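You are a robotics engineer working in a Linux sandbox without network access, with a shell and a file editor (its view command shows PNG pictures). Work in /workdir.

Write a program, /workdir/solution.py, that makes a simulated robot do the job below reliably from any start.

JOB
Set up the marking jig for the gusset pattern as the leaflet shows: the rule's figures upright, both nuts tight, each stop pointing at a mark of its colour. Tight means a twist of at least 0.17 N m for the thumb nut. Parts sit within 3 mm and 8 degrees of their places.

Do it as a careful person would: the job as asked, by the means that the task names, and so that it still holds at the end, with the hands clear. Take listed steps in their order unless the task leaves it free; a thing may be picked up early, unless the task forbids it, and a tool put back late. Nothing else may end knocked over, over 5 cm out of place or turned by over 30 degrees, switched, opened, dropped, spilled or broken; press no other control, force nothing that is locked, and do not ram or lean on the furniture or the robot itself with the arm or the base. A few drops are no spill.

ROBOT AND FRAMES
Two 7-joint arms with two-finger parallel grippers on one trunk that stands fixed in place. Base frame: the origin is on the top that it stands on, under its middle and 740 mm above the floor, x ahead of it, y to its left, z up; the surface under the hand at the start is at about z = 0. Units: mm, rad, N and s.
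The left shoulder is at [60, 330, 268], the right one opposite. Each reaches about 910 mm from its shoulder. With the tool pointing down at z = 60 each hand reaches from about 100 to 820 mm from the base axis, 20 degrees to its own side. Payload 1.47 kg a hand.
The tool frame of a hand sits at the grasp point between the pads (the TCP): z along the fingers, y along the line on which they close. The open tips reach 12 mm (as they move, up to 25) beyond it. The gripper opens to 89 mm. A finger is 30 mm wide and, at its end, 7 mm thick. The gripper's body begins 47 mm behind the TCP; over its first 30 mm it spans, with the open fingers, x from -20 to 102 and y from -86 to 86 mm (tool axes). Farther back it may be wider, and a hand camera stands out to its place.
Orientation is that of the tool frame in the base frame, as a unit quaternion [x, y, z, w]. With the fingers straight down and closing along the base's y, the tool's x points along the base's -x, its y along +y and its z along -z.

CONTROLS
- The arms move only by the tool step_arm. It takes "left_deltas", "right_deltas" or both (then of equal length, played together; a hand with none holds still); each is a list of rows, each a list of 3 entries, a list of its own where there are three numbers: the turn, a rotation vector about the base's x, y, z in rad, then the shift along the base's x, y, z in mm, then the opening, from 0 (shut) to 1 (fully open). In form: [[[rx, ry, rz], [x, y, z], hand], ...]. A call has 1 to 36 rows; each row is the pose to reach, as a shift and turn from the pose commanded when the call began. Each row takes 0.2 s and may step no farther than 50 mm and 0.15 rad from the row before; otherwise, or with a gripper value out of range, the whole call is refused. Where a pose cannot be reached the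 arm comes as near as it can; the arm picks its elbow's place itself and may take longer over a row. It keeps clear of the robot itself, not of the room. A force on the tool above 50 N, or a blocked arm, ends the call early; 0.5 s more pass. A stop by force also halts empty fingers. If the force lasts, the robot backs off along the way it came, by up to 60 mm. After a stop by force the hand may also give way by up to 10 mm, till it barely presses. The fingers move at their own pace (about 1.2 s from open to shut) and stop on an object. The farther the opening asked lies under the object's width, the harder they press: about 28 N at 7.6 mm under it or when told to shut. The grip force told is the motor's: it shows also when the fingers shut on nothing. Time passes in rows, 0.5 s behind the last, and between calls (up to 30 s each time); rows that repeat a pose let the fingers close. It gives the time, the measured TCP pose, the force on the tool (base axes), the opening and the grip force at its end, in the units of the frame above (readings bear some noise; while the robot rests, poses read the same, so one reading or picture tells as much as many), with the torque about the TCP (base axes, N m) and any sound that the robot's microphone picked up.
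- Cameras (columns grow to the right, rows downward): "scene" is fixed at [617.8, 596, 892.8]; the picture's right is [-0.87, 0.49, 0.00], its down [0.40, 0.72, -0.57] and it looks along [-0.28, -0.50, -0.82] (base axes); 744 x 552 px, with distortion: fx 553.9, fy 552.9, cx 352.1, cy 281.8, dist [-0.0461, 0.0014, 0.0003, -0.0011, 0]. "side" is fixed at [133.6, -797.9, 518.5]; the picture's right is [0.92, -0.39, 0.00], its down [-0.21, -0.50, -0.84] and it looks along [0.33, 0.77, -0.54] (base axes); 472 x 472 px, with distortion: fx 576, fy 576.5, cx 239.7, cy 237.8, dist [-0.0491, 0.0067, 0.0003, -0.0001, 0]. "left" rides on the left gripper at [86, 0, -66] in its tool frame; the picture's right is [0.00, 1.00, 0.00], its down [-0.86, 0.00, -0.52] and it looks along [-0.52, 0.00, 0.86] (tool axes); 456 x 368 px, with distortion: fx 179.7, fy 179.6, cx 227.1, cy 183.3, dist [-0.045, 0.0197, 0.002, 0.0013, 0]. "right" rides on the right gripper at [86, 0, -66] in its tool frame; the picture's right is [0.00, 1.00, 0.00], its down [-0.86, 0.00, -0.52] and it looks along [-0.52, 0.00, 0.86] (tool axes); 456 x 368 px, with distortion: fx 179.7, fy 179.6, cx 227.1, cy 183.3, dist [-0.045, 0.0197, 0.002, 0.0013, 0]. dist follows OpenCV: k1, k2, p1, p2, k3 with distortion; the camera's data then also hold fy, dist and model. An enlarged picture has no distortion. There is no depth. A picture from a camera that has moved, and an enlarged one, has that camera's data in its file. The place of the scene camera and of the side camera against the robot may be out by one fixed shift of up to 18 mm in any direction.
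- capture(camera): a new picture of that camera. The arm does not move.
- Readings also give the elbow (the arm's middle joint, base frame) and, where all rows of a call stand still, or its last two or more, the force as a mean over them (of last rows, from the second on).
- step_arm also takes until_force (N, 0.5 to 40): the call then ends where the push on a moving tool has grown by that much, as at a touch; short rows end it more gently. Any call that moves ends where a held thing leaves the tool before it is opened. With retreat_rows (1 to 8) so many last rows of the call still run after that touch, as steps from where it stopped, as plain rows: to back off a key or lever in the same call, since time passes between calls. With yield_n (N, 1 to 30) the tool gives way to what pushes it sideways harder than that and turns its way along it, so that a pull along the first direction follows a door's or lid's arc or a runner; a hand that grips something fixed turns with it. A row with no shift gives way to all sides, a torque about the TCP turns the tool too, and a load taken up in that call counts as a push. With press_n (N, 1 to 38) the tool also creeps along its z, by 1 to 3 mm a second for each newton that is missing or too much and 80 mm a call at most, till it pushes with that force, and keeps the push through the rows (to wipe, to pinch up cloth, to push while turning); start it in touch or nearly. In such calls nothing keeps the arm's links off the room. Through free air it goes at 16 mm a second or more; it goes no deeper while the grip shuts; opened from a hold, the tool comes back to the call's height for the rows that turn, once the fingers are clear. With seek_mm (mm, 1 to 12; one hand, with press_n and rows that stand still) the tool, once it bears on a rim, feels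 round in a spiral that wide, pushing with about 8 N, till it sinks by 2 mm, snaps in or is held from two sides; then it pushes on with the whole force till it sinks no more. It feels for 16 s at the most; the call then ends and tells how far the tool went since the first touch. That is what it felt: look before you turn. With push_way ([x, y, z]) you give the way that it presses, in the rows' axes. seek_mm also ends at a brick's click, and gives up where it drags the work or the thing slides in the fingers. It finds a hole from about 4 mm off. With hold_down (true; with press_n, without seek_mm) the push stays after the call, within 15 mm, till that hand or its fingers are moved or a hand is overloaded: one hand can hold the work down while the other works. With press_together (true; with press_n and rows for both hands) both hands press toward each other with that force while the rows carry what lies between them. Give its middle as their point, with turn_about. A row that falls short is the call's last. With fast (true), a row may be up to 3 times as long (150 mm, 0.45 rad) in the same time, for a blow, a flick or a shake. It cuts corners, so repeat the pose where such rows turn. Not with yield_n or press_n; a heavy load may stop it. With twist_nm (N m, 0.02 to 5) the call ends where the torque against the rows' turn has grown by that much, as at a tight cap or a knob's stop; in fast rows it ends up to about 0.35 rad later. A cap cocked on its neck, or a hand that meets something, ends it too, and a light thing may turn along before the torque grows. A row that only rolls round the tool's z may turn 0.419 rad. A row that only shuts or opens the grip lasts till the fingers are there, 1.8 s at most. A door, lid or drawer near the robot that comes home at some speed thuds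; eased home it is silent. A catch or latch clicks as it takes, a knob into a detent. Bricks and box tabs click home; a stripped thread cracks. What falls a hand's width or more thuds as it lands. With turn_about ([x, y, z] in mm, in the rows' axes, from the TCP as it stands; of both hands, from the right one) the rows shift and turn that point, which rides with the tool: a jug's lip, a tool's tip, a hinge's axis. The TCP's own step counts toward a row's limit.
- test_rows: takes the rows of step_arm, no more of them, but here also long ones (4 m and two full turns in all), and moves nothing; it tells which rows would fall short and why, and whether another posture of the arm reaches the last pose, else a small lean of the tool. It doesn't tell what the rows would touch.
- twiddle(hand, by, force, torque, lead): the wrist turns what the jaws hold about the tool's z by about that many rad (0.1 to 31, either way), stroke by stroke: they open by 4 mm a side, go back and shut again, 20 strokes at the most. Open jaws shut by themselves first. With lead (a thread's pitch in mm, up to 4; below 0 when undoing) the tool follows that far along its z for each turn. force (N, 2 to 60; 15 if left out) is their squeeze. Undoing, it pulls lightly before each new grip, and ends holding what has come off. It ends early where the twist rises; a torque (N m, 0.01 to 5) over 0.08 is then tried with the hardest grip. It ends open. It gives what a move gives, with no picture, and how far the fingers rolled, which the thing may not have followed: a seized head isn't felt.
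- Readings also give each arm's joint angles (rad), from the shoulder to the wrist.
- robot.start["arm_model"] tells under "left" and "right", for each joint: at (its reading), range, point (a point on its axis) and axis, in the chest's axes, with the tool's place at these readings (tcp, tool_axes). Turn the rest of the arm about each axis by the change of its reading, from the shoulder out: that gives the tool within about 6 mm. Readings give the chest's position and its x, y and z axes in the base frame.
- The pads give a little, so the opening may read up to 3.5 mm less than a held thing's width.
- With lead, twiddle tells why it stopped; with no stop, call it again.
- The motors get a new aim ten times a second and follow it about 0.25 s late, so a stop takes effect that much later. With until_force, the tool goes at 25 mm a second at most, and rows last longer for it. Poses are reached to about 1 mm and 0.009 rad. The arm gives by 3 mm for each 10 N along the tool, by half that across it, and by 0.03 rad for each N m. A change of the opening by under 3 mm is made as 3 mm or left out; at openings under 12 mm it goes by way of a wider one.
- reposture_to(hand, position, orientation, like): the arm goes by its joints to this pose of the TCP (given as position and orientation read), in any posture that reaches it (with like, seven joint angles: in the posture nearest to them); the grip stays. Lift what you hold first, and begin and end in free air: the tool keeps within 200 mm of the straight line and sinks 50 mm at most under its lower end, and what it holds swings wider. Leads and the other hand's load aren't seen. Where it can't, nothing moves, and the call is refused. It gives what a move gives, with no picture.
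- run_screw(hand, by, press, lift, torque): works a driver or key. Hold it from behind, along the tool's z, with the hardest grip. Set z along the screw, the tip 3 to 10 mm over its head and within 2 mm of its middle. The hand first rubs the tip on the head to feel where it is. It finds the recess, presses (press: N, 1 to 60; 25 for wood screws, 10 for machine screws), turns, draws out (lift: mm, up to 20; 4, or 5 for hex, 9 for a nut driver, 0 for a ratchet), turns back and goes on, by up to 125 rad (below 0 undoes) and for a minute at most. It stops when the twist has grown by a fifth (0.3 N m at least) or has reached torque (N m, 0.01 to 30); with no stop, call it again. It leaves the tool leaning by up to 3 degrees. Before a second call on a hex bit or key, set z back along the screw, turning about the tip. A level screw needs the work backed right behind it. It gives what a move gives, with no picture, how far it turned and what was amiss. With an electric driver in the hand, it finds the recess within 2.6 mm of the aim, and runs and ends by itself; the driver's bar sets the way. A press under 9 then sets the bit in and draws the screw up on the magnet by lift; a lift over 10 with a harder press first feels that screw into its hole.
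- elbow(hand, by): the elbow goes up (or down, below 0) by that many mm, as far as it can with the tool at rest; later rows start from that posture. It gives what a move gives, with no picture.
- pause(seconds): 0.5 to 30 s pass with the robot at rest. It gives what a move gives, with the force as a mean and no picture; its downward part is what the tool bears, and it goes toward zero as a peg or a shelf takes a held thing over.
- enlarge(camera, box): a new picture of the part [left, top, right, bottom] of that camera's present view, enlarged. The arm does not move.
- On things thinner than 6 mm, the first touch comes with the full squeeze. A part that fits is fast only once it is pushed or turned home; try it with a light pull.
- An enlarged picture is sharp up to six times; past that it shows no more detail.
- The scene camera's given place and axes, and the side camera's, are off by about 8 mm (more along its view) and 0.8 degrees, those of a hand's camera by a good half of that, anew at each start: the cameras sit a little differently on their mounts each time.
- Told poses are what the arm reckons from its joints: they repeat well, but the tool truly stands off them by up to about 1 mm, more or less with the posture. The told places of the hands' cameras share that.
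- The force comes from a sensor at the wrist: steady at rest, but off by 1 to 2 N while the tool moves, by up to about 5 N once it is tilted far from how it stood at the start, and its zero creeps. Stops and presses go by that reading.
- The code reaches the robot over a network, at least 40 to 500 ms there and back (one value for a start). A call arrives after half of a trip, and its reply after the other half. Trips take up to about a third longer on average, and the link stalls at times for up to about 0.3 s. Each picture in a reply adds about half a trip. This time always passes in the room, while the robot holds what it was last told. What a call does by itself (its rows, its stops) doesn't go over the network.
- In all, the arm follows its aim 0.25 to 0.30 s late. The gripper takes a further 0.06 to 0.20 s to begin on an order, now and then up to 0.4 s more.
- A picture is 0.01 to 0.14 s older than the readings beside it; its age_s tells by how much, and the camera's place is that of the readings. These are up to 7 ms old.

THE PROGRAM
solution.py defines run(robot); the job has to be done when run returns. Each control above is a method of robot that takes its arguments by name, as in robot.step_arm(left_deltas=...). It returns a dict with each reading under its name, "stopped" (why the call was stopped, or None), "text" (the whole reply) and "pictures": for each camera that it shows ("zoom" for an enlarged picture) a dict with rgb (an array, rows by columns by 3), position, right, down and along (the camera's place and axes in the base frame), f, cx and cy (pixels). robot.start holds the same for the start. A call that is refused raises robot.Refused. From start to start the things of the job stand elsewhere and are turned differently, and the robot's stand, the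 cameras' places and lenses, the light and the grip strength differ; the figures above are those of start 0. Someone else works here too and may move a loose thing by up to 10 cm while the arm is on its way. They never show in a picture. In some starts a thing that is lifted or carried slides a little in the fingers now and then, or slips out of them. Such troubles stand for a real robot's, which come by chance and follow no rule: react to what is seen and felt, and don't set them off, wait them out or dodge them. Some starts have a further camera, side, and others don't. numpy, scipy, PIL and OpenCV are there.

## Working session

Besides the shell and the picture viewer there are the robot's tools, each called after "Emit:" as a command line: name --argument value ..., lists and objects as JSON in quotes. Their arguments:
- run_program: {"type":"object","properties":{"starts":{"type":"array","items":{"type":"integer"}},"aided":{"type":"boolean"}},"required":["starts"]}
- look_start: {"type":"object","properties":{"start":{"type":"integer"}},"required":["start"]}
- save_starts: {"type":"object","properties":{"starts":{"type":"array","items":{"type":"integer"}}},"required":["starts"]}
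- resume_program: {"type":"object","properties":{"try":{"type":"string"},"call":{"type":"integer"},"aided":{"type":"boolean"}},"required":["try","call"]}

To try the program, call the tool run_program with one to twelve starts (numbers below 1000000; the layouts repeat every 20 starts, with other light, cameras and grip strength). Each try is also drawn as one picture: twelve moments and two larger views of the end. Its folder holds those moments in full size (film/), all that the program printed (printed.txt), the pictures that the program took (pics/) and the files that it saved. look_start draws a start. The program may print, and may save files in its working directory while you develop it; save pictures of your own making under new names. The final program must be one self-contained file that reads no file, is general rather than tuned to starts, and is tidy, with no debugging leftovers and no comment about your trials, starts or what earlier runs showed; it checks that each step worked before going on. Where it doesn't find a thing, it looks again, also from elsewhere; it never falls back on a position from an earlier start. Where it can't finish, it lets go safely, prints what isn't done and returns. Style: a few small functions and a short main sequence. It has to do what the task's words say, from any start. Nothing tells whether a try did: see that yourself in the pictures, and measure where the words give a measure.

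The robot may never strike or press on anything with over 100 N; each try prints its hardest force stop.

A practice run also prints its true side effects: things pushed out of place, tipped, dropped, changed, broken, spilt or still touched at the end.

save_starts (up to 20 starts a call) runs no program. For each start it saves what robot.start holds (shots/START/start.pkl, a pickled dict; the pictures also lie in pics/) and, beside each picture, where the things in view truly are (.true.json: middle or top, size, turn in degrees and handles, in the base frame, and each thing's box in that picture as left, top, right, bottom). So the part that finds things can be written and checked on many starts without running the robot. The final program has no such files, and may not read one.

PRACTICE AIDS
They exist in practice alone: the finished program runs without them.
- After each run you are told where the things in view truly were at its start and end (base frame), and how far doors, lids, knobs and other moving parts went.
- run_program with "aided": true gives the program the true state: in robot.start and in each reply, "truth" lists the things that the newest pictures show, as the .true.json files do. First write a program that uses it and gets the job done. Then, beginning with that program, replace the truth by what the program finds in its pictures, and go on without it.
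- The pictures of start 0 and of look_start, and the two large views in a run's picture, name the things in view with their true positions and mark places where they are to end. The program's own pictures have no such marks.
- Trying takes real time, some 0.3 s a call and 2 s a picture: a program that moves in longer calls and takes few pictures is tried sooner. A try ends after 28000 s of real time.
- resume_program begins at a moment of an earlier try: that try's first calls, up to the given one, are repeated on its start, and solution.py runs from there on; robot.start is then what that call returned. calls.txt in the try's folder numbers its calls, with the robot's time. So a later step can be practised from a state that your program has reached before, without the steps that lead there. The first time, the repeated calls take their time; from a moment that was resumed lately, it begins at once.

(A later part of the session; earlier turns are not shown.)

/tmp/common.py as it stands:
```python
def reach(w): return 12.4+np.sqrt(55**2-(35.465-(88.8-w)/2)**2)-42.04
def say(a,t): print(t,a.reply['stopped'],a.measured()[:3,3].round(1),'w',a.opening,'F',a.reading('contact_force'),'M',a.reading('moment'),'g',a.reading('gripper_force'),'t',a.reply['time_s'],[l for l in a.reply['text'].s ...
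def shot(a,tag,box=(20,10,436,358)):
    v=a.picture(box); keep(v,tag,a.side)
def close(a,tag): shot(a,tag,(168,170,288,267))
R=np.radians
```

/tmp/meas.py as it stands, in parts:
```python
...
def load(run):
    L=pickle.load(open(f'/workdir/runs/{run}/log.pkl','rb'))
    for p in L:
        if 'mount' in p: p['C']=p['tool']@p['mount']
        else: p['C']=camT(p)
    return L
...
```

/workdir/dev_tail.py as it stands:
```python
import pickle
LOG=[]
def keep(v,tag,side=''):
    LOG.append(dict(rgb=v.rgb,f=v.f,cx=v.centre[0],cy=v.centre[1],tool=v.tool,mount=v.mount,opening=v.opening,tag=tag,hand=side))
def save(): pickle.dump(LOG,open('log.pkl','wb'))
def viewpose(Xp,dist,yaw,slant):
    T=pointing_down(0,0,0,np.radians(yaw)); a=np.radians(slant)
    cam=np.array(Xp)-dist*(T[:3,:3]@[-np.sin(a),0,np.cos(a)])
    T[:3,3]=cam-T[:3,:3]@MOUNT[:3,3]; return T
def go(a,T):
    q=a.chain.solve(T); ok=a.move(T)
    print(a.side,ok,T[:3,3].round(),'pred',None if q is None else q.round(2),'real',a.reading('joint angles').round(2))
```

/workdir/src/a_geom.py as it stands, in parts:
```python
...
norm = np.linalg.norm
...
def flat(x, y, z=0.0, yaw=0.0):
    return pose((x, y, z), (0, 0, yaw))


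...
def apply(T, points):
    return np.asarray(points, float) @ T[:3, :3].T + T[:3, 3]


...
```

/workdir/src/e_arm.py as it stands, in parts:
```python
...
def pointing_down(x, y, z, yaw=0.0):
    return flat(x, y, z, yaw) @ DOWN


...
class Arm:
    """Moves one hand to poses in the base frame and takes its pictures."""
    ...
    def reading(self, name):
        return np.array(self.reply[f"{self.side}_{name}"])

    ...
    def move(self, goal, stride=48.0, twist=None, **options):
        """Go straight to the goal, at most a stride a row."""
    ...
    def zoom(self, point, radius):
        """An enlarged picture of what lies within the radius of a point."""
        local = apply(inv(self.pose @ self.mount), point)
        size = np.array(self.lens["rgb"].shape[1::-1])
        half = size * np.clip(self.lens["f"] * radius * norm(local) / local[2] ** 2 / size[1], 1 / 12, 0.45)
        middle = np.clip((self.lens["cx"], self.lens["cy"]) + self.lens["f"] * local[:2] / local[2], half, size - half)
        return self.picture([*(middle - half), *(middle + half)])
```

View /tmp/m.png

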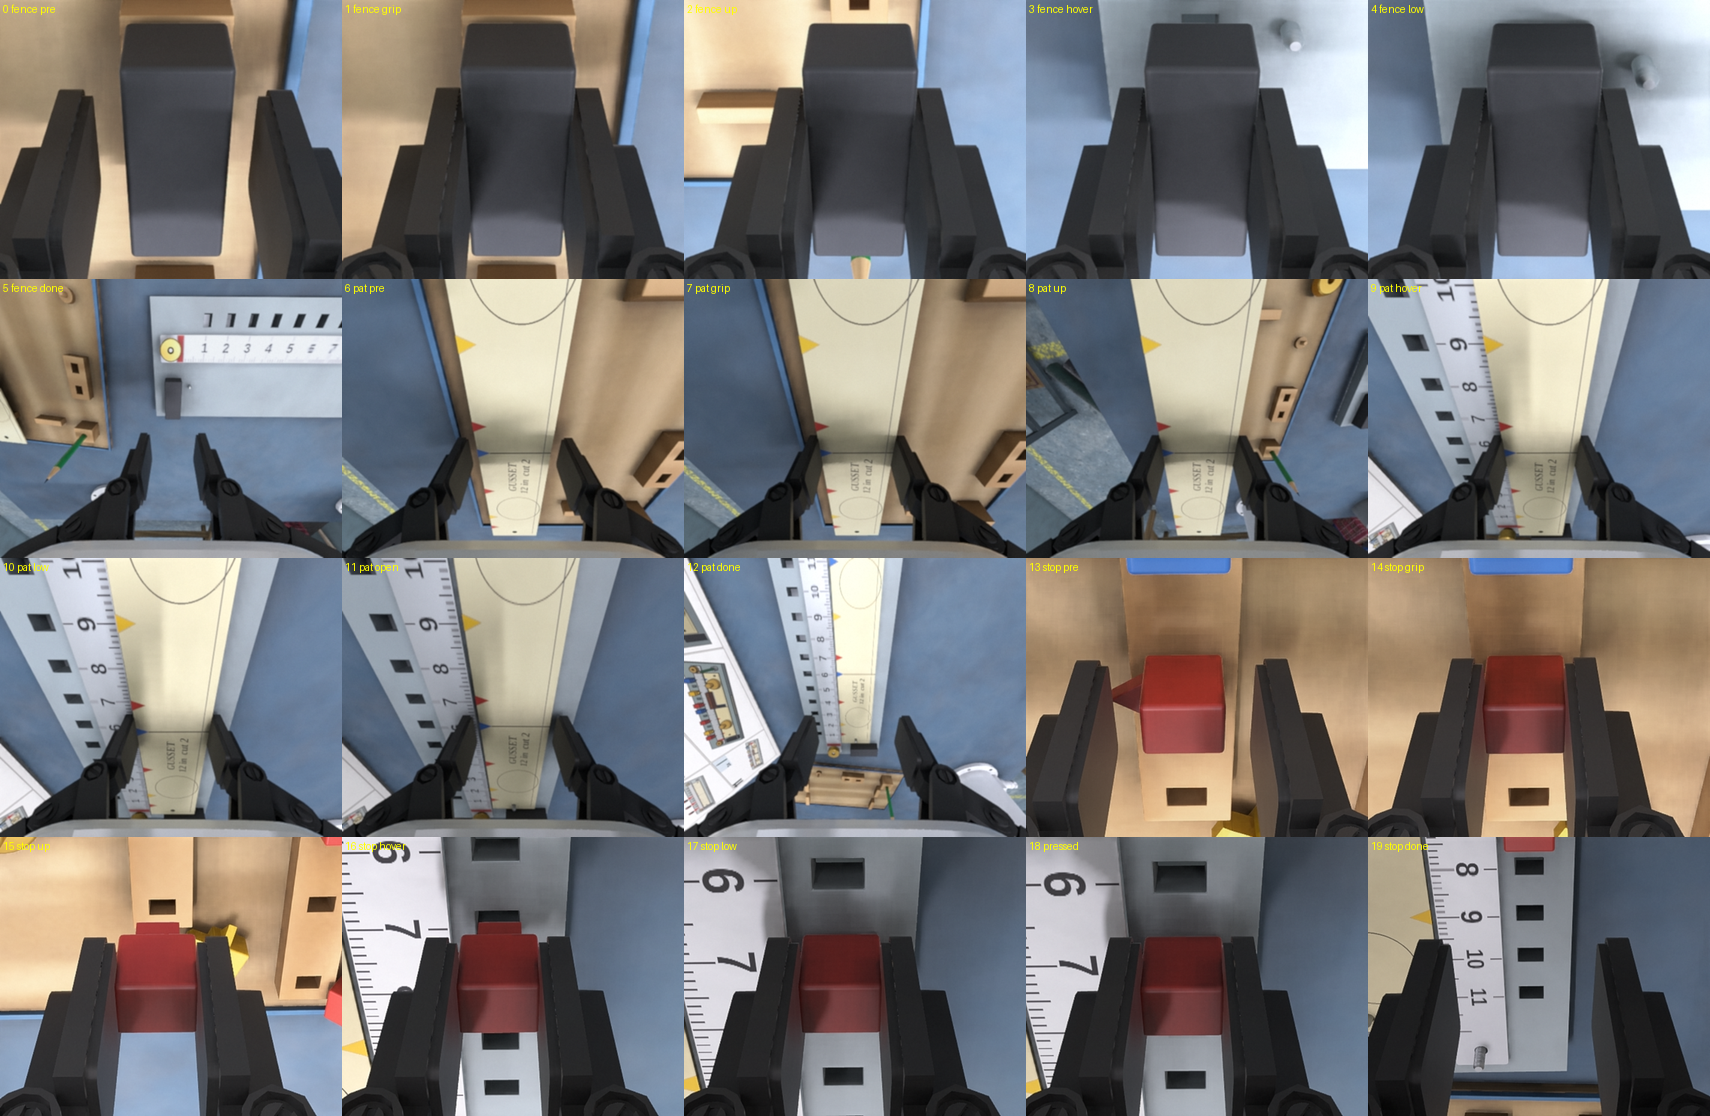

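```bash
cd /workdir
python3 - <<'E'
import pickle,numpy as np,json,glob
for n in range(20):
    s=pickle.load(open(f'shots/{n}/start.pkl','rb'))
    th={}
    for f in glob.glob(f'shots/{n}/pics/*.true.json'):
        for t in json.load(open(f))['things']: th[(t['name'],tuple(t['centre']))]=t
    st=[t for t in th.values() if 'stop' in t['name']]
    d=min(np.linalg.norm(np.subtract(a['centre'],b['centre'])) for a in st for b in st if a is not b and a['name']==b['name'])
    j=[t for t in th.values() if 'jig' in t['name']][0]
    print(n,s['left_position'],s['right_position'],len(th),round(d),j['centre'],j['yaw'],[t['tilt'] for t in st],[(t['name'][-5:],t['tilt']) for t in th.values() if t['name'] in('thumb nut','end fence')])
s=pickle.load(open('shots/0/start.pkl','rb'));print(s['arm_model']['left'])
E
```

```text
0 [365.5, 140.5, 321.7] [401.4, -230.2, 317.0] 16 76 [400.0, 20.0, 18.0] -90.0 [0, 0, 42, 0, 0, 90, 0] [('fence', 0), ('b nut', 0)]
1 [380.5, 91.7, 310.3] [401.7, -229.3, 323.1] 16 124 [336.0, 23.0, 18.0] 24.0 [0, 0, 0, 0, 90, 0, 0] [('fence', 0), ('b nut', 11)]
2 [384.0, 259.1, 319.4] [442.2, -134.5, 268.2] 16 126 [332.0, 148.0, 18.0] 155.0 [0, 180, 0, 0, 0, 0, 0] [('fence', 84), ('b nut', 90)]
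3 [411.2, 442.4, 312.6] [389.5, 41.0, 286.7] 16 89 [363.0, 258.0, 18.0] 2.0 [0, 0, 90, 90, 90, 0, 90] [('fence', 0), ('b nut', 0)]
4 [381.4, 91.3, 341.7] [558.0, -347.0, 248.7] 16 125 [316.0, 20.0, 18.0] -96.0 [0, 0, 180, 0, 0, 0, 0] [('fence', 90), ('b nut', 0)]
5 [365.4, 139.0, 326.7] [416.0, -202.1, 307.1] 16 55 [400.0, 20.0, 18.0] -90.0 [0, 42, 90, 0, 0, 0, 180] [('fence', 0), ('b nut', 11)]
6 [370.9, 125.8, 306.0] [400.2, -231.5, 269.0] 16 109 [328.0, 36.0, 18.0] -157.0 [0, 0, 90, 0, 44, 0, 0] [('fence', 13), ('b nut', 10)]
7 [389.2, -38.8, 279.3] [385.4, -522.0, 334.6] 16 84 [329.0, -157.0, 18.0] 169.0 [0, 180, 0, 0, 90, 0, 0] [('fence', 0), ('b nut', 11)]
8 [413.6, 207.2, 311.4] [441.0, -217.7, 248.2] 16 106 [329.0, 70.0, 18.0] -120.0 [0, 0, 0, 0, 180, 0, 0] [('fence', 21), ('b nut', 3)]
9 [438.3, 149.1, 276.3] [433.1, -163.2, 289.0] 16 76 [333.0, 16.0, 18.0] 33.0 [0, 0, 0, 39, 0, 0, 0] [('fence', 0), ('b nut', 0)]
10 [328.2, 326.7, 353.3] [497.2, -25.5, 313.0] 16 108 [277.0, 141.0, 18.0] 166.0 [0, 0, 0, 38, 0, 0, 180] [('fence', 22), ('b nut', 4)]
11 [349.9, 176.1, 343.3] [427.9, -175.1, 253.6] 16 114 [267.0, 89.0, 18.0] 41.0 [0, 90, 0, 0, 180, 0, 90] [('fence', 0), ('b nut', 0)]
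12 [483.4, 113.3, 257.5] [471.3, -307.7, 272.7] 16 155 [316.0, 57.0, 18.0] 180.0 [0, 0, 0, 10, 0, 0, 0] [('fence', 0), ('b nut', 0)]
13 [105.7, 727.9, 320.7] [462.9, -2.3, 314.1] 16 72 [300.0, 170.0, 18.0] -90.0 [90, 0, 0, 90, 0, 0, 0] [('fence', 0), ('b nut', 0)]
14 [371.6, 276.1, 302.0] [450.6, -107.3, 254.7] 16 109 [334.0, 176.0, 18.0] 175.0 [0, 19, 108, 0, 0, 0, 0] [('fence', 45), ('b nut', 22)]
15 [453.3, 271.6, 263.2] [438.4, -148.9, 283.6] 16 115 [350.0, 70.0, 18.0] -90.0 [0, 0, 0, 0, 0, 0, 0] [('fence', 51), ('b nut', 0)]
16 [386.0, 255.4, 320.7] [388.0, -56.2, 330.5] 16 126 [400.0, 170.0, 18.0] -90.0 [0, 0, 0, 0, 180, 0, 42] [('fence', 0), ('b nut', 0)]
17 [400.0, 233.1, 335.5] [389.0, -46.0, 301.0] 16 76 [340.0, 130.0, 18.0] 141.0 [0, 90, 0, 0, 0, 0, 0] [('fence', 6), ('b nut', 0)]
18 [393.0, 243.7, 289.7] [459.0, -60.5, 254.9] 16 131 [361.0, 89.0, 18.0] -177.0 [0, 0, 0, 90, 0, 0, 0] [('fence', 0), ('b nut', 28)]
19 [398.6, 235.3, 329.2] [383.5, -78.9, 350.7] 16 119 [362.0, 119.0, 18.0] 54.0 [0, 0, 0, 0, 0, 0, 0] [('fence', 0), ('b nut', 20)]
{'at': [1.07058, -0.45152, -0.4105, 2.1663, -0.17802, 1.39522, -2.41309], 'range': [[-3.05433, 3.05433], [-2.02458, 2.05949], [-3.05433, 3.05433], [-0.05236, 3.15905], [-3.05433, 3.05433], [-1.65806, 3.10669], [-3.05433, 3.05433]], 'point': [[60.0, 330.0, 0.0], [60.0, 330.0, 0.0], [-1.3, 442.2, 263.7], [37.8, 414.2, 284.7], [308.5, 191.1, 300.4], [308.5, 191.1, 300.4], [365.4, 140.4, 203.5]], 'axis': [[0.0, 0.0, -1.0], [0.8774, 0.4797, 0.0], [0.2093, -0.3828, -0.8998], [0.6323, 0.7549, -0.1741], [-0.7349, 0.6556, 0.1735], [0.6657, 0.7462, 0.0003], [-0.001, 0.0006, 1.0]], 'slides': [False, False, False, False, False, False, False], 'tcp': [365.5, 140.3, 53.7], 'tool_axes': [[-1.0, 0.0, -0.001], [0.0, 1.0, -0.0006], [0.001,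 -0.0006, -1.0]]}
```

```bash
cd /workdir && cat > /tmp/exp3.py <<'E'
import time
def tiles(a,tag):
    for x in (4,216):
        for y in (4,90): shot(a,tag,(x,y,x+236,y+190))
def run(robot):
    t0=time.time()
    A={h:Arm(robot,h) for h in('left','right')}
    th={(t['name'],tuple(t['centre'])):t for t in robot.start['truth']}
    pickle.dump(list(th.values()),open('truth.pkl','wb'))
    th=list(th.values())
    jig=[t for t in th if 'jig' in t['name']][0]; J=flat(*jig['centre'][:2],0,R(jig['yaw']))
    for h,s in(('left',1),('right',-1)):
        a=A[h]; print(a.move(pointing_down(330,330*s,380)))
    for h in A: tiles(A[h],'survey')
    A['right'].move(pointing_down(230,-560,280,R(-90)))
    for h,s in(('left',1),('right',-1)):
        a=A[h]
        pts=apply(J,[(x,30,20) for x in(-90,0,90)]); P=pts[np.argmin(norm(pts[:,:2]-(400,150*s),axis=1))]
        az=np.degrees(np.arctan2(P[1]-330*s,P[0]-60))
        for yaw in (-135,-45,45,135)[::s]:
            ok=a.move(viewpose(P,230,az+180+yaw,15)); print(h,ok,a.reading('joint angles').round(1))
            keep(a.zoom(P,110),'jig',h)
        mine=[t for t in th if (t['name'] in('thumb nut','end fence','short pencil'))==(h=='left') and t['name'] not in('marking jig','inch rule','gusset pattern')]
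        spots=[(t['name'],np.array(t['centre'])) for t in mine]
        if h=='left':
            r=[t for t in th if 'rule' in t['name']][0]; F=flat(*r['centre'][:2],0,R(r['yaw']))
            spots+=[('peg',apply(F,(x,-60,20))) for x in(70,130)]; P=apply(F,(0,0,20))
        else: P=np.mean([p for _,p in spots],0)
        az=np.degrees(np.arctan2(P[1]-330*s,P[0]-60))
        for yaw in (-120,0,120)[::s]:
            ok=a.move(viewpose(P,330,az+180+yaw,25)); print(h,ok,a.reading('joint angles').round(1))
            shot(a,'tray',(40,4,416,307))
            for n,p in spots: keep(a.zoom(p,70 if 'pencil' in n else 55 if n in('try square','end fence') else 36),n,h)
        a.move(pointing_down(230,560*s,280,R(90*s)))
    save(); print('real',time.time()-t0)
E
cat src/a_geom.py src/c_view.py src/e_arm.py dev_tail.py /tmp/common.py /tmp/exp3.py > solution.py
```

```text
(no output)
```

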